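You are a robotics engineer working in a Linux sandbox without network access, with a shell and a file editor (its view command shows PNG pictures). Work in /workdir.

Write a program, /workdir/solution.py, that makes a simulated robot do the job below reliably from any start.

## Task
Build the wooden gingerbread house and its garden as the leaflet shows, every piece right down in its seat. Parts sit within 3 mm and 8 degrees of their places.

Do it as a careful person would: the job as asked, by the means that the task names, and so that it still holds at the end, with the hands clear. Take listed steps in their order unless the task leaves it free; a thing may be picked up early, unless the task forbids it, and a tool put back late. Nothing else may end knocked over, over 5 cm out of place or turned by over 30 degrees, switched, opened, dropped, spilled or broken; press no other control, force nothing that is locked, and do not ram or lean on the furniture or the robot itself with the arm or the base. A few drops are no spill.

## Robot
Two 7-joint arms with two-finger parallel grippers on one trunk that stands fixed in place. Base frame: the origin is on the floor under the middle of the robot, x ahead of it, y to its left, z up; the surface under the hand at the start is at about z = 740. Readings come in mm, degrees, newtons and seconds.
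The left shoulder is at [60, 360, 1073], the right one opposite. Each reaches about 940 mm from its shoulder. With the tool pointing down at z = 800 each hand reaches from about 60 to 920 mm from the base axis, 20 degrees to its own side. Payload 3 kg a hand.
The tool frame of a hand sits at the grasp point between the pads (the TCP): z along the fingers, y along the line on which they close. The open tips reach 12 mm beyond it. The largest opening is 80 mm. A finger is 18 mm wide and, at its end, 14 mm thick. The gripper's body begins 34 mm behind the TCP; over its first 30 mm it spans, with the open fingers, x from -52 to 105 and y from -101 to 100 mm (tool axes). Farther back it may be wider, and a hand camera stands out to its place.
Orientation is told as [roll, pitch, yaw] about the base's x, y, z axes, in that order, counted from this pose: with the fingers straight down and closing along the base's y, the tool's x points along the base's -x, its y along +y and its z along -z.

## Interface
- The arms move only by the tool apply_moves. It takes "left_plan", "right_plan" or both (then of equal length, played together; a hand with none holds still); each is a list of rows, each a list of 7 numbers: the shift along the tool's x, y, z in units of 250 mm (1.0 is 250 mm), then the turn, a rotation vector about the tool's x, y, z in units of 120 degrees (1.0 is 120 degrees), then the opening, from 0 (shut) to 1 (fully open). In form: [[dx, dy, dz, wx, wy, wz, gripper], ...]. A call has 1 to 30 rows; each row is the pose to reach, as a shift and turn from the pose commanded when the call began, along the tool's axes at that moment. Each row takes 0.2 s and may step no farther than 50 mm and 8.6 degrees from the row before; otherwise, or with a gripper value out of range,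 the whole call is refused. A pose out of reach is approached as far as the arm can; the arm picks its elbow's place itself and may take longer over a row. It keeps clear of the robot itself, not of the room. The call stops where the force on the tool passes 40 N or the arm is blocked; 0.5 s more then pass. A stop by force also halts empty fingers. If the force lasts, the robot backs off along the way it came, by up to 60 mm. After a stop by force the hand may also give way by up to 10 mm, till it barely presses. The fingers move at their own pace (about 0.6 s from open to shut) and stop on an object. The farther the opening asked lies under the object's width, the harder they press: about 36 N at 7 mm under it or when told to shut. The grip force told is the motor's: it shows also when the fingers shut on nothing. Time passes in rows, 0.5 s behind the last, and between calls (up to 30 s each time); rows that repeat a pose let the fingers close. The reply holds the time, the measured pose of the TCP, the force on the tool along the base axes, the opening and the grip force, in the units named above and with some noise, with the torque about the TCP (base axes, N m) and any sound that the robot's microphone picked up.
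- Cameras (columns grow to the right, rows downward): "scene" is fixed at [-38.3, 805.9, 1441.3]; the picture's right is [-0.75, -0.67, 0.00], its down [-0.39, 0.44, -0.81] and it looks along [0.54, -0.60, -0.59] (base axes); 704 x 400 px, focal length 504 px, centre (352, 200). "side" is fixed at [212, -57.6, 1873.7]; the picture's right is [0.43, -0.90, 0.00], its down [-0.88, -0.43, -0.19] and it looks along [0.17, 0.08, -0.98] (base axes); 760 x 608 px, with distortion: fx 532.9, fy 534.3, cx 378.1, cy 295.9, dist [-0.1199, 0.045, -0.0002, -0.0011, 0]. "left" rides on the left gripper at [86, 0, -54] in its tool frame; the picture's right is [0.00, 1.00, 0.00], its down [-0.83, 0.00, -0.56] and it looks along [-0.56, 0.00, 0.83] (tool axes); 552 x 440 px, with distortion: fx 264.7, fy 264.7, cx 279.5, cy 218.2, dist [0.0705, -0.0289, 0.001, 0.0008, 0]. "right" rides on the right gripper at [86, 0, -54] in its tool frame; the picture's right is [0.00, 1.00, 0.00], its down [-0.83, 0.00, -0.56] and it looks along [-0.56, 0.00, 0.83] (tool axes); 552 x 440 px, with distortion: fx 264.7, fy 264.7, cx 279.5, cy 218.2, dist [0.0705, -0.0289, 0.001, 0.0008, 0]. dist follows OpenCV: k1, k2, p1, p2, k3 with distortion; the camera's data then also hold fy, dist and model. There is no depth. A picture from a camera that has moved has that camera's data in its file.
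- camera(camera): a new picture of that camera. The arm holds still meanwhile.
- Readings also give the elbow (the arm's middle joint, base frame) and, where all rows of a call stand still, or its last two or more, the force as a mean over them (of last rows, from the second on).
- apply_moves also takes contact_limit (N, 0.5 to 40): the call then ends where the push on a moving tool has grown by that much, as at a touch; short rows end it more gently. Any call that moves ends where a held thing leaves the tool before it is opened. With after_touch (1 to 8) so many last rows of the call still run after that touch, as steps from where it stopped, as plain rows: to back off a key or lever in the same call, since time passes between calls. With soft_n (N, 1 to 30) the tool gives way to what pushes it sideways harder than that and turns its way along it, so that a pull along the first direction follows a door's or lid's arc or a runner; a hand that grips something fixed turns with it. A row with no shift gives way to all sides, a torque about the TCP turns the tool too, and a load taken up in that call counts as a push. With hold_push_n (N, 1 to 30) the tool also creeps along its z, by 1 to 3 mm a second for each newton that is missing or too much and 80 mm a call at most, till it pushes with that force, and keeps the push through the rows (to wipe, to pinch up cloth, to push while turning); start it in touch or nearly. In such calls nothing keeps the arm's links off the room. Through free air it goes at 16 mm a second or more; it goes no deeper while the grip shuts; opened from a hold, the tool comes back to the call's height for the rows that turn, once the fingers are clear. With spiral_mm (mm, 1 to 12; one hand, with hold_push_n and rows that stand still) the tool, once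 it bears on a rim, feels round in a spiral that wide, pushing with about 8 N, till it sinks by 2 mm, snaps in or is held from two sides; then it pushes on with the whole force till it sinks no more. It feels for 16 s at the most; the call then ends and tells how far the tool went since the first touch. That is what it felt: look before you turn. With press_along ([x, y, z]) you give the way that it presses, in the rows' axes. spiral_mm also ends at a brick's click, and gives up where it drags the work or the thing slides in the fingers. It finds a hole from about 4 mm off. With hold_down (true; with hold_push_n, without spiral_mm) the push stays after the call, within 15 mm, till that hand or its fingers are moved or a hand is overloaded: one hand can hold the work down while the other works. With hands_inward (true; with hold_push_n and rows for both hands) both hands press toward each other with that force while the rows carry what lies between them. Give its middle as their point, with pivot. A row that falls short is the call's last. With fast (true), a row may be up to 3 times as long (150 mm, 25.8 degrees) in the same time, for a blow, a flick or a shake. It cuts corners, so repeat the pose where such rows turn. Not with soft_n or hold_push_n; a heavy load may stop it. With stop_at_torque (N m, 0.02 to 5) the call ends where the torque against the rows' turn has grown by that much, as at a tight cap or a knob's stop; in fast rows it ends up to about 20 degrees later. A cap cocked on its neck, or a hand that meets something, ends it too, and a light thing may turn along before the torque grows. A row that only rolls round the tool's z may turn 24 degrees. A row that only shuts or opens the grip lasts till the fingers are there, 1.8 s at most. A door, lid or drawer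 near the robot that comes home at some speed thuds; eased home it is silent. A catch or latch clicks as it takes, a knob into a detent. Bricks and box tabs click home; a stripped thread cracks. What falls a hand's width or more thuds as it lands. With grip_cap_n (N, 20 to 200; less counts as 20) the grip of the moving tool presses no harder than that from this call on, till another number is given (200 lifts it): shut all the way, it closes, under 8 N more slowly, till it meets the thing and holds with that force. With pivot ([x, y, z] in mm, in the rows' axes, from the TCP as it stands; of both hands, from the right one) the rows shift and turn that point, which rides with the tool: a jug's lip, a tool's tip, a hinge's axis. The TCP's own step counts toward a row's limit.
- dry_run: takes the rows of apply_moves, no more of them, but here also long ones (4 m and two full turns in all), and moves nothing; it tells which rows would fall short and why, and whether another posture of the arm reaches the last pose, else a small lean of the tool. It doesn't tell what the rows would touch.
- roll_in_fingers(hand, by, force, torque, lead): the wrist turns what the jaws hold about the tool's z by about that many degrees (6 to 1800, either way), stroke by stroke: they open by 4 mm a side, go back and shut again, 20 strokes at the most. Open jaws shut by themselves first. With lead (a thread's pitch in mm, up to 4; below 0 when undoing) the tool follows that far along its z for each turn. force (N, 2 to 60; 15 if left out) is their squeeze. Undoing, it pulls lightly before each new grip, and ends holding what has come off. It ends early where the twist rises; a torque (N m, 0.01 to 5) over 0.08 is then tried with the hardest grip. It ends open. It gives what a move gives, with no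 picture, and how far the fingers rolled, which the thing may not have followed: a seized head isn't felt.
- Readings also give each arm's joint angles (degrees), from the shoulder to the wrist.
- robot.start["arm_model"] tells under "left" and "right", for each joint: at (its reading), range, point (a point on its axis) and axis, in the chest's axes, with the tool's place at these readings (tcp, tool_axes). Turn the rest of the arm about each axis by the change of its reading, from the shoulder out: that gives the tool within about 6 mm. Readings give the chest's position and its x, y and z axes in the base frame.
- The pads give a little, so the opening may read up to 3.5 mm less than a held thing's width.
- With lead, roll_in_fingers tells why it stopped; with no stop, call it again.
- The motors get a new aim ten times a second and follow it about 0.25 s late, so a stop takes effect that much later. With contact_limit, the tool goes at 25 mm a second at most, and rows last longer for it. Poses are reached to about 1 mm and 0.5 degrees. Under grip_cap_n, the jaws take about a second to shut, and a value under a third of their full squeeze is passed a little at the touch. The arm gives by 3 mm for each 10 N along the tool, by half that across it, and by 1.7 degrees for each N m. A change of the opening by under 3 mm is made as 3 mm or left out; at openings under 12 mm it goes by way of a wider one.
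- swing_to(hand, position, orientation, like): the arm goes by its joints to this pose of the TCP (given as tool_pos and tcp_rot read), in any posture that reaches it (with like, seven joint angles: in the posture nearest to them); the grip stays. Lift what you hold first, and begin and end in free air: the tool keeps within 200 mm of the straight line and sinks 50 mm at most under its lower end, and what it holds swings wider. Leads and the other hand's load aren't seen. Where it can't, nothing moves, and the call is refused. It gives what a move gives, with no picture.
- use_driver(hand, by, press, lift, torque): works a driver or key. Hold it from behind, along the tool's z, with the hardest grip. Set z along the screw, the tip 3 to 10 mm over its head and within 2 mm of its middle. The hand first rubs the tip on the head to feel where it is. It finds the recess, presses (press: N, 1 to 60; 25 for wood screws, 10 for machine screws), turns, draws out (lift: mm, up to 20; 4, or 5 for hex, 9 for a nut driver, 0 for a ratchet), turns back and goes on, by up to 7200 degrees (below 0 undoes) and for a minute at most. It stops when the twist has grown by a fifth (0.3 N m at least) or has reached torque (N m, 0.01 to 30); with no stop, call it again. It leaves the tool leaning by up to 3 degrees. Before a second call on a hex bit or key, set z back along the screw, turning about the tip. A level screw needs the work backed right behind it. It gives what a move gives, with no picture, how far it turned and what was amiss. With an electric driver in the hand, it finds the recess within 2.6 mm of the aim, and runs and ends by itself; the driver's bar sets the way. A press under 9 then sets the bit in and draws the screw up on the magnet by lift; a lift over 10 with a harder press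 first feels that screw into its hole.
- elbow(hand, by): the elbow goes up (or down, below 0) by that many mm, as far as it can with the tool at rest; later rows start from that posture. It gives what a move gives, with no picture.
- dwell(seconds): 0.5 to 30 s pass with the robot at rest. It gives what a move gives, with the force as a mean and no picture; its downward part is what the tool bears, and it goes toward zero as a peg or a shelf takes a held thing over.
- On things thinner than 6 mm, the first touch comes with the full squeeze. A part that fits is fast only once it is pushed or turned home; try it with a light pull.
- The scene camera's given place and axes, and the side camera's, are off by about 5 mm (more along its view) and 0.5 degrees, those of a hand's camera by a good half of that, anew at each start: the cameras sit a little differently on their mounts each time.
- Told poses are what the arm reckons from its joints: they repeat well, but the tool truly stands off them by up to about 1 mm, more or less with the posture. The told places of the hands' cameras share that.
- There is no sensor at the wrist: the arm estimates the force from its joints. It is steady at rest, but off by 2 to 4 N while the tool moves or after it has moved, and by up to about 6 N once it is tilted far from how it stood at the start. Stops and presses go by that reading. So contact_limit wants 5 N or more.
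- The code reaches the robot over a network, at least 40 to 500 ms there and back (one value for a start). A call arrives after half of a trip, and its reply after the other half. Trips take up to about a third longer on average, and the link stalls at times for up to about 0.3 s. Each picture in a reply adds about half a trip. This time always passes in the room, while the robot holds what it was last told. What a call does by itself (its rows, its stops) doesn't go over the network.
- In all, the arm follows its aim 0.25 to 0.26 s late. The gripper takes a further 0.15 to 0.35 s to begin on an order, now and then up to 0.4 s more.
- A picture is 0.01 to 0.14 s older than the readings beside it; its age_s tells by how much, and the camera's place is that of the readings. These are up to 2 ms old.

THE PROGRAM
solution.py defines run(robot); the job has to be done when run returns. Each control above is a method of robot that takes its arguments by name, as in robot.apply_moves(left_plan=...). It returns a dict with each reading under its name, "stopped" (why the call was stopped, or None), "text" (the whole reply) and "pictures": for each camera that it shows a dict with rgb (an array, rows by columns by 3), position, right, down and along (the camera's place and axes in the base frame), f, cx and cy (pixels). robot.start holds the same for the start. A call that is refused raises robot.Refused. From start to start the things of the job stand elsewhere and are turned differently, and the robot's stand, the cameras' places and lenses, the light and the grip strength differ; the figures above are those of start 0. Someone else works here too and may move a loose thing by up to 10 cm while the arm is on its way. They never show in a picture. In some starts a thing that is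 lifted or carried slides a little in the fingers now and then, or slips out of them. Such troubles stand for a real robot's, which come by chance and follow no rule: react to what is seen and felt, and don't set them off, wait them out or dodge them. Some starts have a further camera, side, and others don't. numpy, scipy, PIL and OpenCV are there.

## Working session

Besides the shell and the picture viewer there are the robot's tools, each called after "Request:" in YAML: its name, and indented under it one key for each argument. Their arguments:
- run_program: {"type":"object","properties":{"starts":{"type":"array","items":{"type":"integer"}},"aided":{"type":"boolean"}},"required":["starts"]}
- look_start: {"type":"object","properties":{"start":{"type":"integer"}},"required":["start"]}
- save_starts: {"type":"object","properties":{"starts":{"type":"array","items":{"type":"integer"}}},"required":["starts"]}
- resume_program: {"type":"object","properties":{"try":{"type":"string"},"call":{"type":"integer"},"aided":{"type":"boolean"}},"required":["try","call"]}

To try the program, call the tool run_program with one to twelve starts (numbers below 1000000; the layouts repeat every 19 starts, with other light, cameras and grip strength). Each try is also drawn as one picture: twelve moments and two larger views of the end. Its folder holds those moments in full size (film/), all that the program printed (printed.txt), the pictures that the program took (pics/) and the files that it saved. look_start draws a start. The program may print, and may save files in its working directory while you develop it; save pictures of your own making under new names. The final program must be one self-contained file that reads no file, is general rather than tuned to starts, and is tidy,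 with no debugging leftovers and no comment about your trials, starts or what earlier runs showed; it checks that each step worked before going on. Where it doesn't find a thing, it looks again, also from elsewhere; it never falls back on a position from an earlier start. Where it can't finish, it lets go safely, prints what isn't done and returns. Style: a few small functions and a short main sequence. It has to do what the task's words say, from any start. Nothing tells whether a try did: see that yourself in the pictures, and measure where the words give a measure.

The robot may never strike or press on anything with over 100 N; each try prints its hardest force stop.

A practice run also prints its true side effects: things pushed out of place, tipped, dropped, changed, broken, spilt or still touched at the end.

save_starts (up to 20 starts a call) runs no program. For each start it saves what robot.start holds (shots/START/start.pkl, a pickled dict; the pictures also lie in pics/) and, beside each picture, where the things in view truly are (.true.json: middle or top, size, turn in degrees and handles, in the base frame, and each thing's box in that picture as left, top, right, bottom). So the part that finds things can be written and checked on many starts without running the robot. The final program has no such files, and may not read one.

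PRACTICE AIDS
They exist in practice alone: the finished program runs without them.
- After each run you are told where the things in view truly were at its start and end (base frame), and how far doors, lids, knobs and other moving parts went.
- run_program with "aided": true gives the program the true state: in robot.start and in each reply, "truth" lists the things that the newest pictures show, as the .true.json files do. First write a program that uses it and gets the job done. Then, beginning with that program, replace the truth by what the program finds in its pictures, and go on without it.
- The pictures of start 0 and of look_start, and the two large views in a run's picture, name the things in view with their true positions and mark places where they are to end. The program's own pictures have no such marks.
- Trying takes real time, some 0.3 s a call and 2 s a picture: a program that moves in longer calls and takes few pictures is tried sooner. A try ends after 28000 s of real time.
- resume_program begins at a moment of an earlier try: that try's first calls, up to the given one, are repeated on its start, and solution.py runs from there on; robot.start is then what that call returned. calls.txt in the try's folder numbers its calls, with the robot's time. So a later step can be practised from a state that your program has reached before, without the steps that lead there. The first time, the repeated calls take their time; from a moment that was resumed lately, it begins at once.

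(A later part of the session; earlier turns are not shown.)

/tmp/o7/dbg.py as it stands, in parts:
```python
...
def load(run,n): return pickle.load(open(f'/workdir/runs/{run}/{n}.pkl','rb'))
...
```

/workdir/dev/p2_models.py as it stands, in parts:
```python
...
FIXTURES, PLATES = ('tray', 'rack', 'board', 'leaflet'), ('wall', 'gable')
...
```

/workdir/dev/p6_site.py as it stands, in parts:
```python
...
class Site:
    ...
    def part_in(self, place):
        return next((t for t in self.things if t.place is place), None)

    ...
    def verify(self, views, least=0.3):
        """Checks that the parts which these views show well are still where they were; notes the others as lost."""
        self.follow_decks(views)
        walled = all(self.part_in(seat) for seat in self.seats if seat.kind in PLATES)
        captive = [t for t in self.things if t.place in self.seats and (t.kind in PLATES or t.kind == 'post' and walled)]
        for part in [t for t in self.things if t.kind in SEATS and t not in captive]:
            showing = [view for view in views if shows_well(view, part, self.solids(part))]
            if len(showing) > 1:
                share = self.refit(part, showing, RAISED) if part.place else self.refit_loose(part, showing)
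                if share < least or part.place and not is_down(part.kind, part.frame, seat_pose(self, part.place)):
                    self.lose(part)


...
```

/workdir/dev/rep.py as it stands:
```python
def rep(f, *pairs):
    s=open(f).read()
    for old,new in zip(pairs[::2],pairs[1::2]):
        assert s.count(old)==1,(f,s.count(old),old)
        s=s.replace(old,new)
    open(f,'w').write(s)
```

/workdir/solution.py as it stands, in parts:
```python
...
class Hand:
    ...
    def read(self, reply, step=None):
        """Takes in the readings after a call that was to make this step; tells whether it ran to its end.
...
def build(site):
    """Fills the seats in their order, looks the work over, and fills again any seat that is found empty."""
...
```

```bash
cd /workdir/dev; cat t13.py; grep -n "short_of_back" p*.py; cat chk.py; cat d_debug.py
```

```text
from dbg import *
class R:
    def dry_run(s,**k): return {'text':''}
def truth_site(i):
    r=R(); r.start=pickle.load(open(f'../shots/{i}/start.pkl','rb')); site=Site(r); site.park=lambda h:0; B,Tr,Rk=true_decks(i); t=truth(i)
    site.bounds=np.array([[min(x['centre'][0] for x in t[9:])-50,-620],[1000,640]])
    L=shift(B[0,3]+230,B[1,3],740)@turn(Z,-90)
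    for k,f in(('tray',Tr),('rack',Rk),('board',B),('leaflet',L)):
        site.search=lambda *a,**kw:f; site.add_fixture(k,[])
    for k,j,z in(('beam',9,746),('roof',10,746),('roof',11,746),('chimney',12,751),('gumdrop',15,752)):
        f=tpose(t[j],z)
        if t[j]['tilt']>45: f=tpose(t[j],740)@RESTS[k][1]
        site.things.append(Thing(k,f))
    return site
def simulate(site,part,seat,n=5):
    s=''
    for _ in range(n):
        leg=plan(site,part,seat)
        if not leg and not part.place: leg=plan_away(site,part,False); s+='AWAY:'
        if not leg: s+='FAIL'; break
        if leg.grip.play>=ROUGH: s+='R'
        s+=f"{leg.hand.side[0]}{leg.cost:.0f}w{leg.grip.width}/{np.degrees(np.arctan2(-leg.grip.frame[2,0],-leg.grip.frame[2,2])):.0f}"
        pl=leg.place; leg.hand.load=None
        if leg.taker:
            h,g=leg.taker; part.carrier,part.local,part.place,h.load,h.grip=h,inverse(g.frame),None,part,g; s+='>H>'; continue
        part.put(pl.frame if pl.depth else shift(z=-2)@pl.frame,pl.carrier); part.place=pl if pl.depth else None
        if pl is seat: break
        s+='>o>' if pl.depth else '>_>'
    for h in site.hands: h.load=None
    part.put(seat.frame,seat.carrier); part.place=seat
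    return s
if __name__=='__main__':
  for i in map(int,sys.argv[1:]):
    site=truth_site(i); g=site.things[-1].local; out=[]; t=time.time()
    for seat in site.seats:
        free=candidates(site,seat.kind)
        if not free: site.things.append(Thing('gumdrop',g)); free=site.things[-1:]
        t0=time.time(); s=simulate(site,free[0],seat)
        out.append(seat.kind[:2]+':'+s+(f'({time.time()-t0:.0f}s)' if time.time()-t0>5 else ''))
    print(i,' '.join(out),round(time.time()-t),flush=True)
p5_plan.py:265:        free &= self.site.short_of_back(corners, -15).all(1)
p6_site.py:56:    def short_of_back(self, points, border):
p6_site.py:120:                if margin > 5 and self.short_of_back(apply(tool, PALM.corners), 40).all() \
p6_site.py:148:            keep &= kind in FIXTURES or self.short_of_back(middles, 45)
p6_site.py:182:        if known or not self.short_of_back(middle, 45):
# stdin: one line a start: name; board x y yaw; then x y z of 4 posts, 2 walls, 2 gables, beam, 2 roofs, chimney, 2 lollipops, gumdrop
from dbg import *
kinds=['post']*4+['wall']*2+['gable']*2+['beam']+['roof']*2+['chimney']+['lollipop']*2+['gumdrop']
for l in sys.stdin:
    a=l.split(); n=np.array(a[1:],float); P=n[3:].reshape(-1,3); out=[]
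    for d in np.linspace(-.5,.5,11):
        B=shift(n[0],n[1],758)@turn(Z,n[2]+d)
        out.append([min(np.linalg.norm(apply(B@s,SHAPES[k].middle)-p) for s in SEATS[k]) for k,p in zip(kinds,P)])
    e=min(out,key=lambda e:np.sum(np.square(e)[:4])+np.sum(np.square(e)[-3:])); print(a[0],np.round(e,1),'max',round(max(e),1))


# ---- debugging harness
import pickle, time, traceback, os
np.set_printoptions(precision=2, suppress=True, linewidth=200, legacy='1.25')
_LOG = []; _STATE = {'n': 0, 't': 0, 'pic': 0}
def note(*a, views=None, show=None, others=()):
    tag = ''
    if views is not None:
        _STATE['n'] += 1; tag = f" #{_STATE['n']}"
        try:
            v = max(views, key=lambda v: len(visible_edges(*show[0], v, others))) if len(views) > 2 else views[-1]
            im = cv2.resize(v.image[:, :, ::-1].astype(np.uint8), None, fx=2, fy=2, interpolation=cv2.INTER_CUBIC)
            for shape, T in show:
                idx = visible_edges(shape, T, v, others)
                if len(idx):
                    px = v.project(apply(inverse(v.camera) @ T, shape.edges[idx])); _, _, _, off, st = match_edges(shape, T, v, idx, 1.5)
                    for p, o, s in zip(px, off, st):
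                        cv2.circle(im, (int((p[0] + .5) * 16 - 4), int((p[1] + .5) * 16 - 4)), 7, (0, 255, 0) if abs(o) < 1 and s > .4 else (255, 0, 255), -1, cv2.LINE_AA, 3)
            cv2.imwrite(f"ov{_STATE['n']:04d}.jpg", im[::-1, ::-1], [1, 88])
        except Exception as e: tag += f' ({e})'
    with open('log.txt', 'a') as f: print(f"{_STATE['t']:.0f}s c{len(_LOG)} p{_STATE['pic']}", *[round(float(x), 2) if isinstance(x, (float, np.floating)) else x for x in a], tag, file=f)
RESUME = None; OFFSET = 0; DROP = {}; STOP_AT = None; _RND = np.random.default_rng()
def _all(site): return site.things + site.seats + site.stores + site.lost
def state_of(site):
    everything = _all(site)
    everything += [t.place for t in site.things if t.place and t.place not in everything]
    ix = lambda t: None if t is None else t.side if isinstance(t, Hand) else everything.index(t)
    return dict(n=(len(site.things), len(site.seats), len(site.stores), len(site.lost)), bounds=site.bounds, failures=site.failures,
                things=[(t.kind, t.local, ix(t.carrier), t.depth, ix(t.place) if t not in site.lost else None) for t in everything],
                loads=[(ix(h.load), h.grip and vars(h.grip)) for h in site.hands],
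                hands=[{k: getattr(h, k) for k in ('mount', 'tint', 'offset', 'bias', 'opening', 'reading', 'width', 'joints')} for h in site.hands])
def dump_state(site):
    _STATE['site'] = site
    if STOP_AT and site.seats and empty_seats(site)[0].kind == STOP_AT: raise SystemError('practice ends here')
    pickle.dump(state_of(site), open(f'state{len(_LOG):04d}.pkl', 'wb'))
def restore(site, st):
    ts = [Thing(k, l, None, d) for k, l, c, d, p in st['things']]
    for t, (k, l, c, d, p) in zip(ts, st['things']):
        t.carrier = None if c is None else site.hands[c == 'right'] if isinstance(c, str) else ts[c]; t.place = None if p is None else ts[p]
    a, b, c, d = (*st['n'], 0)[:4]; site.things, site.seats, site.stores = ts[:a], ts[a:a + b], ts[a + b:a + b + c]; site.bounds = st['bounds']
    site.lost = ts[a + b + c:a + b + c + d]; site.failures = st.get('failures', [])
    site.decks = {t.kind: t for t in site.things if t.kind in STOCK}
    for h, d in zip(site.hands, st['hands']): vars(h).update(d); h.commanded = h.reading
    for h, (l, g) in zip(site.hands, st.get('loads', [])): h.load = None if l is None else ts[l]; h.grip = g and Grip(**g); h.hold = h.load and h.load.local; h.doubt = 0.3
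    return site
def load_state(site):
    if RESUME:
        import base64; sts = [pickle.loads(base64.b64decode(r)) for r in RESUME.split()]
        return restore(site, min(sts, key=lambda st: sum(np.abs(d['reading'] - h.reading).sum() for h, d in zip(site.hands, st['hands']))))
class _Spy:
    def __init__(s, robot): s.r = robot; s.start = robot.start; s.Refused = robot.Refused
    def drop(s, name, k):
        for h in _STATE['site'].hands if 'site' in _STATE and name == 'apply_moves' and len(k) == 1 else ():
            rows = k.get(h.side + '_plan')
            if not h.load: _STATE[h.side] = False
            if rows and h.load and len(rows) >= 8 and not _STATE.get(h.side):
                _STATE[h.side] = True
                if DROP.get(h.load.kind, 0) > 0 and _RND.random() < 0.7:
                    DROP[h.load.kind] -= 1; n = int(_RND.integers(1, len(rows) - 2))
                    rows = [row[:6] + [min(1, (h.width + 6) / 80) if i >= n - 2 else row[6]] for i, row in enumerate(rows[:n + 2])]
                    s.r.apply_moves(**{h.side + '_plan': rows}); r = s.r.apply_moves(**{h.side + '_plan': [[0.] * 7] * 3})
                    note('PRACTICE DROP', h.load.kind, n, r[h.side + '_tool_pos'])
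                    return {**r, 'stopped': 'the held thing left the tool'}
    def __getattr__(s, name):
        def call(**k):
            r = s.drop(name, k) or getattr(s.r, name)(**k); _STATE['t'] = r.get('t', _STATE['t'])
            q = dict(r)
            if name == 'camera':
                _STATE['pic'] += 1
                q['pictures'] = {c: {**p, 'rgb': cv2.imencode('.png', p['rgb'])[1]} for c, p in r['pictures'].items()}
            _LOG.append((name, k, q))
            with open('replies.pkl', 'ab') as f: pickle.dump(_LOG[-1], f)
            _LOG[-1] = None
            if r.get('stopped') and 'as was asked' not in r['stopped'] or 'out of reach' in r['text'] or 'fall short' in r['text']:
                note('  stop', name, (r.get('stopped') or [l for l in r['text'].split('\n') if 'reach' in l or 'short' in l][0])[:130], *[r.get(x[:-5] + '_ft_force') for x in k if x.endswith('_plan')])
            if 'spiral_mm' in k: note('  spiral', r['text'][:400].replace('\n', ' | '))
            snd = [l for l in r['text'].split('\n') if 'sound' in l.lower() or 'heard' in l.lower()]
            snd += [l for l in r['text'].split('\n') if 'leant' in l]
            if snd: note('  sound', snd)
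            return r
        return call
_run = run
def run(robot):
    t = time.time(); pickle.dump(robot.start, open('start.pkl', 'wb'))
    try: _run(_Spy(robot))
    except Exception: note(traceback.format_exc()); print(traceback.format_exc()[-600:])
    import resource; note('END cpu', time.process_time(), 'wall', time.time() - t, 'rss', resource.getrusage(resource.RUSAGE_SELF).ru_maxrss // 1024)
```

```bash
cd /workdir/dev; cat > ed4.py <<'EOF'
from rep import rep
rep('p6_site.py', """        walled = all(self.part_in(seat) for seat in self.seats if seat.kind in PLATES)
        captive = [t for t in self.things if t.place in self.seats and (t.kind in PLATES or t.kind == 'post' and walled)]
""", """        walled = all(self.part_in(seat) for seat in self.seats if seat.kind in PLATES)
        captive = [t for t in self.things if t.place in self.seats and t.kind in (*PLATES, *['post'] * walled)]
""")
EOF
python ed4.py; grep -n "^PLATES\|^ORDER\|^FIXTURES" p*.py; sed -n 240,300p p5_plan.py; grep -n "def table_bounds" -A22 p3_vision.py
cat > t77.py <<'EOF'
from dbg import *
import glob
for r in sorted(glob.glob('../runs/0[23]*_start*')):
    ss=sorted(glob.glob(r+'/state*.pkl'))
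    if not ss: continue
    try: st=pickle.load(open(ss[0],'rb'))
    except Exception as e: continue
    n=st['n'][0]
    xs=[(k,l[0,3]) for k,l,c,d,p in st['things'][:n] if c is None]
    loose=max([x for k,x in xs if k not in ('board','tray','rack','leaflet')] or [0])
    print(r[8:], st['bounds'].round().ravel(), 'loose max x', round(loose), {k:round(x) for k,x in xs if k in ('board','tray','rack','leaflet')})
EOF
OMP_NUM_THREADS=1 python t77.py
```

```text
p2_models.py:96:ORDER = list(SEATS)
p2_models.py:125:FIXTURES, PLATES = ('tray', 'rack', 'board', 'leaflet'), ('wall', 'gable')
# ---------------------------------------------------------------- planning how a part gets to its place

Way = collections.namedtuple('Way', 'cost twin out')    # twin turns the part's frame for a grip; out is where to leave
Leg = collections.namedtuple('Leg', 'cost hand grip start place end taker drags', defaults=[None, False])
HEIGHTS = (0, 25, 70)


class Access:
    """Rates the ways in which open fingers can come to a part at a place, and leave it."""

    def __init__(self, site, place, solids):
        self.site, self.place = site, place
        self.room, self.near = Room(solids), Room([*solids, (place.shape, place.frame)])
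        self.loose = place in site.things and not place.place
        self.frames = shift(z=SHORT * (place in site.stores)) @ place.frame @ np.array(SYMMETRIES[place.kind])
        self.cases, self.best_way, self.snags = map(functools.cache, (self._cases, self._best_way, self._snags))

    def _cases(self, grip):
        """For each twin of the part with which this grip keeps the hand above ground, its number and the tool."""
        tools = self.frames[:1 if grip.play == ROUGH else None] @ grip.frame
        corners = np.r_[PALM.corners, fingers(grip.width + SPARE).corners] @ tools[:, :3, :3].transpose(0, 2, 1)
        corners += tools[:, None, :3, 3]
        heights = corners[..., 2] - self.site.level_at(corners.reshape(-1, 3)).reshape(len(tools), -1)
        wrists = tools[:, 2, 3] - 207 * tools[:, 2, 2]
        free = (heights.min(1) > 0.7) & (tools[:, 2, 2] < 0.1) & (wrists > TABLE_Z + 110)
        free &= self.site.short_of_back(corners, -15).all(1)
        return [(grip, number, tools[number]) for number in np.flatnonzero(free)]

    def _snags(self, out):
        frames = [shift(*height * np.array(out)) @ self.place.frame for height in (25, 100)]
        return self.room.sweep(self.place.shape, *frames, 1) < -1.5

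    def _crowding(self, room, tools, width):
        """The cost of taking open fingers through these poses and then straight up; infinite if they would touch."""
        tools, tips = [*tools, shift(z=90) @ tools[-1]], 3.5
        gap = min(12, self.room.sweep(fingers(width + SPARE), *tools[-2:], 12))
        for stretch in zip(tools, tools[1:]):
            gap = min(gap, room.sweep(PALM, *stretch, gap))
            tips = min(tips, room.sweep(fingers(width + SPARE), *stretch, tips))
            if gap < self.site.margin or tips < 0.7:
                return np.inf
        return ((12 - gap) / 4) ** 2 + ((3.5 - tips) / 1.8) ** 2

    def _best_way(self, grip, number):
        tool, ways = self.frames[number] @ grip.frame, []
        failures = sum(np.abs(twist(inverse(tool) @ failed)).max() < 9 for failed in self.site.failures)
        for extra, out in ((0, self.place.way_out), (0.5, -tool[:3, 2]))[:1 + (self.loose and tool[2, 2] > -0.98)]:
            cost = self._crowding(self.near, [backed(tool, height, out) for height in HEIGHTS], grip.width)
            if cost < np.inf and not slides_off(tool, out):
                lifted = [shift(*height * out) @ tool for height in HEIGHTS]
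                cost = max(cost, self._crowding(self.room, lifted, grip.width))
            cost += extra + 8 * (cost < np.inf and self.loose and self.snags(tuple(out.round(1))))
            ways.append(Way(cost + 4 * failures, SYMMETRIES[self.place.kind][number], out))
        return min(ways, key=lambda way: way.cost)


def ways_to_hold(site, place, holds, solids):
    """For each of these pairs of a hand and a grip, the best way to hold a part at this place, if there is one."""
    access, result = Access(site, place, solids), {}
    for hand in site.hands:
        cases = [case for holder, grip in holds if holder is hand for case in access.cases(grip)]
344:def table_bounds(views):
345-    """The least and the greatest x and y at which the views show the table's top."""
346-    points = []
347-    for view in views:
348-        plain = np.linalg.norm(chroma(view.image[::4, ::4]) - view.hand.tint, axis=2) < 0.07
349-        pixels = 4 * np.argwhere(cv2.erode(plain.astype(np.uint8), np.ones((3, 3))))[:, ::-1]
350-        points += [view.meet(pixels, TABLE_Z)[:, :2]] if len(pixels) else []
351-    return np.percentile(np.concatenate(points), [0.2, 99.8], axis=0)
352-
353-
020_start10 [ 303. -512.  974.  667.] loose max x 507 {'tray': 513, 'rack': 591, 'board': 542, 'leaflet': 736}
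020_start11 [ 353. -461. 1022.  719.] loose max x 759 {'tray': 577, 'rack': 637, 'board': 627, 'leaflet': 822}
020_start7 [ 404. -613. 1063.  571.] loose max x 855 {'tray': 597, 'rack': 669, 'board': 677, 'leaflet': 849}
020_start9 [ 403. -513. 1059.  671.] loose max x 809 {'tray': 609, 'rack': 698, 'board': 609, 'leaflet': 821}
022_start10 [ 303. -512.  974.  667.] loose max x 543 {'tray': 512, 'rack': 591, 'board': 542, 'leaflet': 736}
023_start9 [ 403. -513. 1059.  671.] loose max x 809 {'tray': 610, 'rack': 698, 'board': 608, 'leaflet': 821}
024_start11 [ 353. -461. 1022.  719.] loose max x 759 {'tray': 577, 'rack': 637, 'board': 627, 'leaflet': 822}
025_start10 [ 303. -512.  974.  667.] loose max x 507 {'tray': 512, 'rack': 591, 'board': 542, 'leaflet': 736}
026_start22 [ 403. -665. 1054.  521.] loose max x 789 {'tray': 627, 'rack': 671, 'board': 628, 'leaflet': 845}
026_start24 [ 254. -460.  936.  721.] loose max x 618 {'tray': 446, 'rack': 563, 'board': 526, 'leaflet': 710}
026_start25 [ 305. -663.  973.  523.] loose max x 721 {'tray': 514, 'rack': 589, 'board': 537, 'leaflet': 763}
026_start26 [ 402. -613. 1065.  569.] loose max x 856 {'tray': 598, 'rack': 669, 'board': 677, 'leaflet': 849}
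027_start27 [ 355. -560. 1013.  620.] loose max x 624 {'tray': 569, 'rack': 681, 'board': 601, 'leaflet': 772}
027_start28 [ 402. -514. 1062.  672.] loose max x 811 {'tray': 610, 'rack': 699, 'board': 610, 'leaflet': 822}
027_start29 [ 300. -512.  975.  671.] loose max x 507 {'tray': 513, 'rack': 590, 'board': 541, 'leaflet': 736}
027_start30 [ 354. -462. 1025.  720.] loose max x 759 {'tray': 577, 'rack': 636, 'board': 627, 'leaflet': 821}
028_start31 [ 351. -512. 1016.  671.] loose max x 718 {'tray': 578, 'rack': 644, 'board': 552, 'leaflet': 776}
028_start32 [ 405. -561. 1061.  620.] loose max x 807 {'tray': 625, 'rack': 706, 'board': 694, 'leaflet': 866}
028_start33 [ 455. -662. 1070.  520.] loose max x 934 {'tray': 663, 'rack': 724, 'board': 681, 'leaflet': 907}
028_start34 [ 352. -561. 1019.  621.] loose max x 462 {'tray': 563, 'rack': 651, 'board': 618, 'leaflet': 798}
029_start31 [ 351. -512. 1016.  671.] loose max x 614 {'tray': 578, 'rack': 644, 'board': 553, 'leaflet': 776}
030_start35 [ 254. -612.  938.  569.] loose max x 671 {'tray': 439, 'rack': 555, 'board': 508, 'leaflet': 689}
030_start36 [ 404. -609. 1066.  572.] loose max x 841 {'tray': 631, 'rack': 720, 'board': 649, 'leaflet': 853}
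030_start37 [ 402. -511. 1056.  671.] loose max x 780 {'tray': 604, 'rack': 725, 'board': 663, 'leaflet': 834}
030_start50 [ 353. -512. 1015.  670.] loose max x 719 {'tray': 578, 'rack': 645, 'board': 553, 'leaflet': 776}
032_start35 [ 254. -612.  938.  569.] loose max x 0 {'tray': 439, 'rack': 555, 'board': 508, 'leaflet': 689}
033_start35 [ 254. -612.  938.  569.] loose max x 0 {'tray': 439, 'rack': 555, 'board': 508, 'leaflet': 689}
034_start36 [ 404. -609. 1066.  572.] loose max x 0 {'tray': 630, 'rack': 720, 'board': 649, 'leaflet': 853}
035_start38 [ 304. -510.  972.  672.] loose max x 696 {'tray': 514, 'rack': 608, 'board': 542, 'leaflet': 758}
035_start39 [ 402. -559. 1055.  623.] loose max x 861 {'tray': 563, 'rack': 692, 'board': 673, 'leaflet': 880}
035_start54 [ 251. -613.  935.  573.] loose max x 668 {'tray': 437, 'rack': 553, 'board': 506, 'leaflet': 687}
035_start55 [ 404. -611. 1036.  571.] loose max x 838 {'tray': 629, 'rack': 718, 'board': 647, 'leaflet': 852}
```

```bash
cd /workdir/dev; cat > build.sh <<'EOF'
#!/bin/bash
# ./build.sh -> debug build; ./build.sh final -> tidy build
cd /workdir/dev
if [ "$1" = final ]; then
  cat p[1-9]_*.py | grep -v '#D$' | python -c "import sys; print(sys.stdin.read().rstrip())" > ../solution.py
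else cat p[1-9]_*.py d_debug.py > ../solution.py; fi
if [ "$1" = resume ]; then echo "RESUME = '$(base64 -w0 ../runs/$2/state$(printf %04d $3).pkl)'" >> ../solution.py; fi
python -c "import ast;ast.parse(open('../solution.py').read())"; wc -l ../solution.py
EOF
./build.sh final; awk 'length>120' ../solution.py; python -m pyflakes ../solution.py 2>&1 | head; ./build.sh; sed -i 's/\[1000,640\]/[min(x["centre"][0] for x in t[9:])+640,640]/' t13.py; OMP_NUM_THREADS=1 timeout 300 python t13.py 14
```

```text
2281 ../solution.py
python3.13: No module named pyflakes
2390 ../solution.py
14 po:r0w20/0 po:r0w20/0 po:r0w20/0 po:r0w20/0 wa:l6w6/-35 wa:r6w6/35 ga:l0w6/0 ga:l0w6/0 be:l1w14/-10 ro:r4w18/-40(7s) ro:l3w18/-15(8s) ch:r3w24/-25 lo:r0w10/10 lo:r1w10/10 gu:r10w18/37(5s) gu:r10w18/37(5s) gu:r2w18/20(5s) gu:r2w18/20(5s) fe:r2w56/25 fe:r3w56/25 48
```

Request:
run_program:
  starts: [73,40,41,42]
  aided: false

```text
start 73: the program ran to its end; ended at 1514 s after 872 calls; force stops 0; side effects: none; picture: runs/036_start73/film.png
truly, at the start (base frame, mm): snowy base board middle [507.0, -19.0, 749.0], turned -89.0 degrees; grooved corner post middle [467.0, -266.0, 787.0], turned -86.0 degrees; grooved corner post middle [471.0, -326.0, 787.0], turned -86.0 degrees; grooved corner post middle [475.0, -386.0, 787.0], turned -86.0 degrees; grooved corner post middle [480.0, -445.0, 787.0], turned -86.0 degrees; window wall middle [479.0, 228.0, 788.0], turned -88.0 degrees; window wall middle [529.0, 230.0, 788.0], turned -88.0 degrees; door gable middle [579.0, 232.0, 809.0], turned -88.0 degrees; door gable middle [629.0, 234.0, 809.0], turned -88.0 degrees; white ridge beam middle [366.0, -21.0, 753.0], turned 7.0 degrees; roof panel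 middle [364.0, 195.0, 756.0], turned -5.0 degrees; roof panel middle [340.0, 339.0, 756.0], turned 9.0 degrees; red chimney middle [670.0, -343.0, 763.0], turned 52.0 degrees; wooden lollipop middle [540.0, -301.0, 791.0], turned -86.0 degrees; wooden lollipop middle [547.0, -401.0, 791.0], turned -86.0 degrees; wooden gumdrop middle [292.0, -159.0, 756.0], turned 4.0 degrees
truly, at the end (base frame, mm): snowy base board middle [507.0, -20.0, 749.0], turned -89.0 degrees; grooved corner post middle [586.0, 37.0, 787.0], turned 90.0 degrees; grooved corner post middle [589.0, -73.0, 787.0], turned -89.0 degrees; grooved corner post middle [496.0, 35.0, 787.0], turned 1.0 degrees; grooved corner post middle [498.0, -75.0, 787.0], turned 91.0 degrees; window wall middle [542.0, 36.0, 801.0], turned 1.0 degrees; window wall middle [544.0, -74.0, 801.0], turned 1.0 degrees; door gable middle [587.0, -19.0, 822.0], turned -89.0 degrees; door gable middle [497.0, -20.0, 822.0], turned -89.0 degrees; white ridge beam middle [542.0, -20.0, 883.0], turned 91.0 degrees; roof panel middle [544.0, -69.0, 868.0], turned 91.0 degrees; roof panel middle [541.0, 30.0, 868.0], turned -89.0 degrees; red chimney middle [542.0, -20.0, 908.0], turned -179.0 degrees; wooden lollipop middle [460.0, 86.0, 791.0], turned -89.0 degrees; wooden lollipop middle [464.0, -126.0, 791.0], turned 91.0 degrees; wooden gumdrop middle [460.0, 7.0, 762.0], turned 54.0 degrees
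Trouble: the roof slipped out of the fingers.
The house and its garden are built.

start 40: the program ran to its end; ended at 1703 s after 1105 calls; force stops 0; side effects: none; picture: runs/036_start40/film.png
truly, at the start (base frame, mm): snowy base board middle [578.0, 30.0, 749.0], turned -90.0 degrees; grooved corner post middle [600.0, -203.0, 787.0], turned -90.0 degrees; grooved corner post middle [600.0, -263.0, 787.0], turned -90.0 degrees; grooved corner post middle [599.0, -323.0, 787.0], turned -90.0 degrees; grooved corner post middle [599.0, -383.0, 787.0], turned -90.0 degrees; window wall middle [576.0, 315.0, 788.0], turned -94.0 degrees; window wall middle [626.0, 311.0, 788.0], turned -94.0 degrees; door gable middle [676.0, 308.0, 809.0], turned -94.0 degrees; door gable middle [726.0, 305.0, 809.0], turned -94.0 degrees; white ridge beam middle [412.0, 60.0, 753.0], turned 161.0 degrees; roof panel middle [419.0, 251.0, 756.0], turned -4.0 degrees; roof panel middle [473.0, 426.0, 756.0], turned 14.0 degrees; red chimney middle [391.0, -356.0, 763.0], turned -127.0 degrees; wooden lollipop middle [670.0, -244.0, 791.0], turned -90.0 degrees; wooden lollipop middle [669.0, -344.0, 791.0], turned -90.0 degrees; wooden gumdrop middle [559.0, -138.0, 756.0], turned 45.0 degrees
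truly, at the end (base frame, mm): snowy base board middle [578.0, 30.0, 749.0], turned -90.0 degrees; grooved corner post middle [658.0, 86.0, 787.0], turned 0.0 degrees; grooved corner post middle [658.0, -25.0, 787.0], turned -180.0 degrees; grooved corner post middle [568.0, 85.0, 787.0], turned -180.0 degrees; grooved corner post middle [568.0, -25.0, 787.0], turned -1.0 degrees; window wall middle [613.0, 85.0, 801.0], turned 180.0 degrees; window wall middle [613.0, -25.0, 801.0], turned 1.0 degrees; door gable middle [658.0, 31.0, 822.0], turned -90.0 degrees; door gable middle [568.0, 30.0, 822.0], turned -90.0 degrees; white ridge beam middle [614.0, 30.0, 883.0], turned 90.0 degrees; roof panel middle [613.0, 80.0, 868.0], turned -90.0 degrees; roof panel middle [614.0, -19.0, 868.0], turned 90.0 degrees; red chimney middle [614.0, 31.0, 908.0], turned 90.0 degrees; wooden lollipop middle [533.0, 136.0, 791.0], turned 90.0 degrees; wooden lollipop middle [533.0, -75.0, 791.0], turned -90.0 degrees; wooden gumdrop middle [495.0, 3.0, 762.0], turned 176.0 degrees
Trouble: the post slipped out of the fingers.
Trouble: the post slipped out of the fingers.
Trouble: the roof slipped out of the fingers.
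Trouble: the gumdrop slipped out of the fingers.
The house and its garden are built.

start 41: the program ran to its end; ended at 1993 s after 1191 calls; force stops 0; side effects: none; picture: runs/036_start41/film.png
truly, at the start (base frame, mm): snowy base board middle [628.0, -70.0, 749.0], turned -90.0 degrees; grooved corner post middle [662.0, -276.0, 787.0], turned -90.0 degrees; grooved corner post middle [662.0, -336.0, 787.0], turned -90.0 degrees; grooved corner post middle [663.0, -396.0, 787.0], turned -90.0 degrees; grooved corner post middle [663.0, -456.0, 787.0], turned -90.0 degrees; window wall middle [598.0, 261.0, 788.0], turned -104.0 degrees; window wall middle [647.0, 249.0, 788.0], turned -104.0 degrees; door gable middle [695.0, 237.0, 809.0], turned -104.0 degrees; door gable middle [744.0, 225.0, 809.0], turned -104.0 degrees; white ridge beam middle [455.0, -23.0, 753.0], turned 158.0 degrees; roof panel middle [490.0, 138.0, 756.0], turned -2.0 degrees; roof panel middle [472.0, 301.0, 756.0], turned 108.0 degrees; red chimney middle [747.0, -522.0, 751.0], turned 55.0 degrees; wooden lollipop middle [732.0, -316.0, 791.0], turned -90.0 degrees; wooden lollipop middle [733.0, -416.0, 791.0], turned -90.0 degrees; wooden gumdrop middle [621.0, -229.0, 756.0], turned -62.0 degrees
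truly, at the end (base frame, mm): snowy base board middle [628.0, -70.0, 749.0], turned -90.0 degrees; grooved corner post middle [708.0, -15.0, 787.0], turned -90.0 degrees; grooved corner post middle [708.0, -125.0, 787.0], turned -90.0 degrees; grooved corner post middle [618.0, -15.0, 787.0], turned -89.0 degrees; grooved corner post middle [618.0, -125.0, 787.0], turned -90.0 degrees; window wall middle [662.0, -15.0, 801.0], turned -180.0 degrees; window wall middle [663.0, -126.0, 801.0], turned -180.0 degrees; door gable middle [708.0, -71.0, 822.0], turned -90.0 degrees; door gable middle [618.0, -71.0, 822.0], turned -90.0 degrees; white ridge beam middle [663.0, -71.0, 883.0], turned -90.0 degrees; roof panel middle [664.0, -120.0, 868.0], turned 90.0 degrees; roof panel middle [663.0, -21.0, 868.0], turned -90.0 degrees; red chimney middle [663.0, -71.0, 908.0], turned 89.0 degrees; wooden lollipop middle [583.0, 36.0, 791.0], turned -90.0 degrees; wooden lollipop middle [583.0, -176.0, 791.0], turned 90.0 degrees; wooden gumdrop middle [545.0, -43.0, 762.0], turned -142.0 degrees
Trouble: the chimney did not stay in its place.
Trouble: the board is not where it was.
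Trouble: the chimney slipped out of the fingers.
Trouble: the chimney slipped out of the fingers.
The house and its garden are built.

start 42: the program ran to its end; ended at 1341 s after 790 calls; force stops 0; side effects: none; picture: runs/036_start42/film.png
truly, at the start (base frame, mm): snowy base board middle [643.0, 85.0, 749.0], turned -88.0 degrees; grooved corner post middle [672.0, -112.0, 787.0], turned -96.0 degrees; grooved corner post middle [666.0, -172.0, 787.0], turned -96.0 degrees; grooved corner post middle [660.0, -232.0, 787.0], turned -96.0 degrees; grooved corner post middle [654.0, -292.0, 787.0], turned -96.0 degrees; window wall middle [628.0, 369.0, 788.0], turned -87.0 degrees; window wall middle [678.0, 372.0, 788.0], turned -87.0 degrees; door gable middle [728.0, 374.0, 809.0], turned -87.0 degrees; door gable middle [778.0, 377.0, 809.0], turned -87.0 degrees; white ridge beam middle [477.0, 116.0, 753.0], turned -161.0 degrees; roof panel middle [485.0, 338.0, 756.0], turned -15.0 degrees; roof panel middle [508.0, 482.0, 756.0], turned 70.0 degrees; red chimney middle [548.0, -375.0, 763.0], turned 111.0 degrees; wooden lollipop middle [738.0, -159.0, 791.0], turned -96.0 degrees; wooden lollipop middle [728.0, -259.0, 791.0], turned -96.0 degrees; wooden gumdrop middle [628.0, -401.0, 756.0], turned -104.0 degrees
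truly, at the end (base frame, mm): snowy base board middle [643.0, 85.0, 749.0], turned -88.0 degrees; grooved corner post middle [721.0, 143.0, 787.0], turned -88.0 degrees; grooved corner post middle [725.0, 33.0, 787.0], turned 2.0 degrees; grooved corner post middle [631.0, 140.0, 787.0], turned 2.0 degrees; grooved corner post middle [635.0, 30.0, 787.0], turned -89.0 degrees; window wall middle [677.0, 141.0, 801.0], turned -179.0 degrees; window wall middle [680.0, 31.0, 801.0], turned 2.0 degrees; door gable middle [723.0, 88.0, 822.0], turned -88.0 degrees; door gable middle [633.0, 85.0, 822.0], turned -88.0 degrees; white ridge beam middle [679.0, 86.0, 883.0], turned 92.0 degrees; roof panel middle [680.0, 37.0, 868.0], turned 92.0 degrees; roof panel middle [676.0, 136.0, 868.0], turned -88.0 degrees; red chimney middle [679.0, 86.0, 908.0], turned -88.0 degrees; wooden lollipop middle [594.0, 189.0, 791.0], turned 92.0 degrees; wooden lollipop middle [601.0, -22.0, 791.0], turned -88.0 degrees; wooden gumdrop middle [597.0, 57.0, 762.0], turned 95.0 degrees
The house and its garden are built.
```

```bash
cd /workdir/dev; cat <<'EOF' | OMP_NUM_THREADS=1 python chk.py
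73 507 -20 -89 586 37 787 589 -73 787 496 35 787 498 -75 787 542 36 801 544 -74 801 587 -19 822 497 -20 822 542 -20 883 544 -69 868 541 30 868 542 -20 908 460 86 791 464 -126 791 460 7 762
40 578 30 -90 658 86 787 658 -25 787 568 85 787 568 -25 787 613 85 801 613 -25 801 658 31 822 568 30 822 614 30 883 613 80 868 614 -19 868 614 31 908 533 136 791 533 -75 791 495 3 762
41 628 -70 -90 708 -15 787 708 -125 787 618 -15 787 618 -125 787 662 -15 801 663 -126 801 708 -71 822 618 -71 822 663 -71 883 664 -120 868 663 -21 868 663 -71 908 583 36 791 583 -176 791 545 -43 762
42 643 85 -88 721 143 787 725 33 787 631 140 787 635 30 787 677 141 801 680 31 801 723 88 822 633 85 822 679 86 883 680 37 868 676 136 868 679 86 908 594 189 791 601 -22 791 597 57 762
EOF
cat br.sh; for r in 036_start73 036_start40 036_start41 036_start42; do echo == $r; grep -n "TROUBLE\|END\|sound\|REFOLLOW" ../runs/$r/log.txt | cut -c1-200; done
```

```text
73 [0.5 1.1 0.2 0.2 1.1 1.  0.6 0.3 1.5 1.8 1.2 1.5 1.  1.  1. ] max 1.8
40 [1.  0.  0.  0.  0.  0.  1.  0.2 1.6 1.7 1.4 1.9 0.5 1.1 0.1] max 1.9
41 [0.  0.  0.  0.  1.  1.  1.  1.  1.6 2.  1.  1.6 0.5 0.5 0.1] max 2.0
42 [0.2 0.2 0.4 0.3 1.  0.3 0.3 0.4 1.7 1.2 1.6 1.7 0.7 1.  0.6] max 1.7
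#!/bin/bash
python brief.py "$@" | sed -E 's/( d)+/ d/g' | cut -c1-${W:-240} | grep -v -E "goal: g[0-9.]+ P ok0.(7|8|9)[0-9]*$"
== 036_start73
200:693s c412 p79 TROUBLE the roof slipped out of the fingers 
398:1514s c872 p165 END cpu 285.5 wall 1459.75 rss 635 
== 036_start40
33:152s c88 p24 TROUBLE the post slipped out of the fingers 
103:388s c250 p57 TROUBLE the post slipped out of the fingers 
242:752s c514 p106 TROUBLE the roof slipped out of the fingers 
382:1281s c841 p172 TROUBLE the gumdrop slipped out of the fingers 
487:1703s c1105 p227 END cpu 362.11 wall 1702.52 rss 647 
== 036_start41
276:896s c550 p107 TROUBLE the chimney did not stay in its place 
312:1058s c625 p126 TROUBLE the board is not where it was 
316:1066s c629 p126   sound ['heard: thud, thud'] 
318:1071s c632 p126 TROUBLE the chimney slipped out of the fingers 
343:1207s c705 p141 TROUBLE the chimney slipped out of the fingers 
545:1993s c1191 p247 END cpu 376.86 wall 1940.11 rss 574 
== 036_start42
382:1341s c790 p152 END cpu 220.58 wall 1219.29 rss 633 
```

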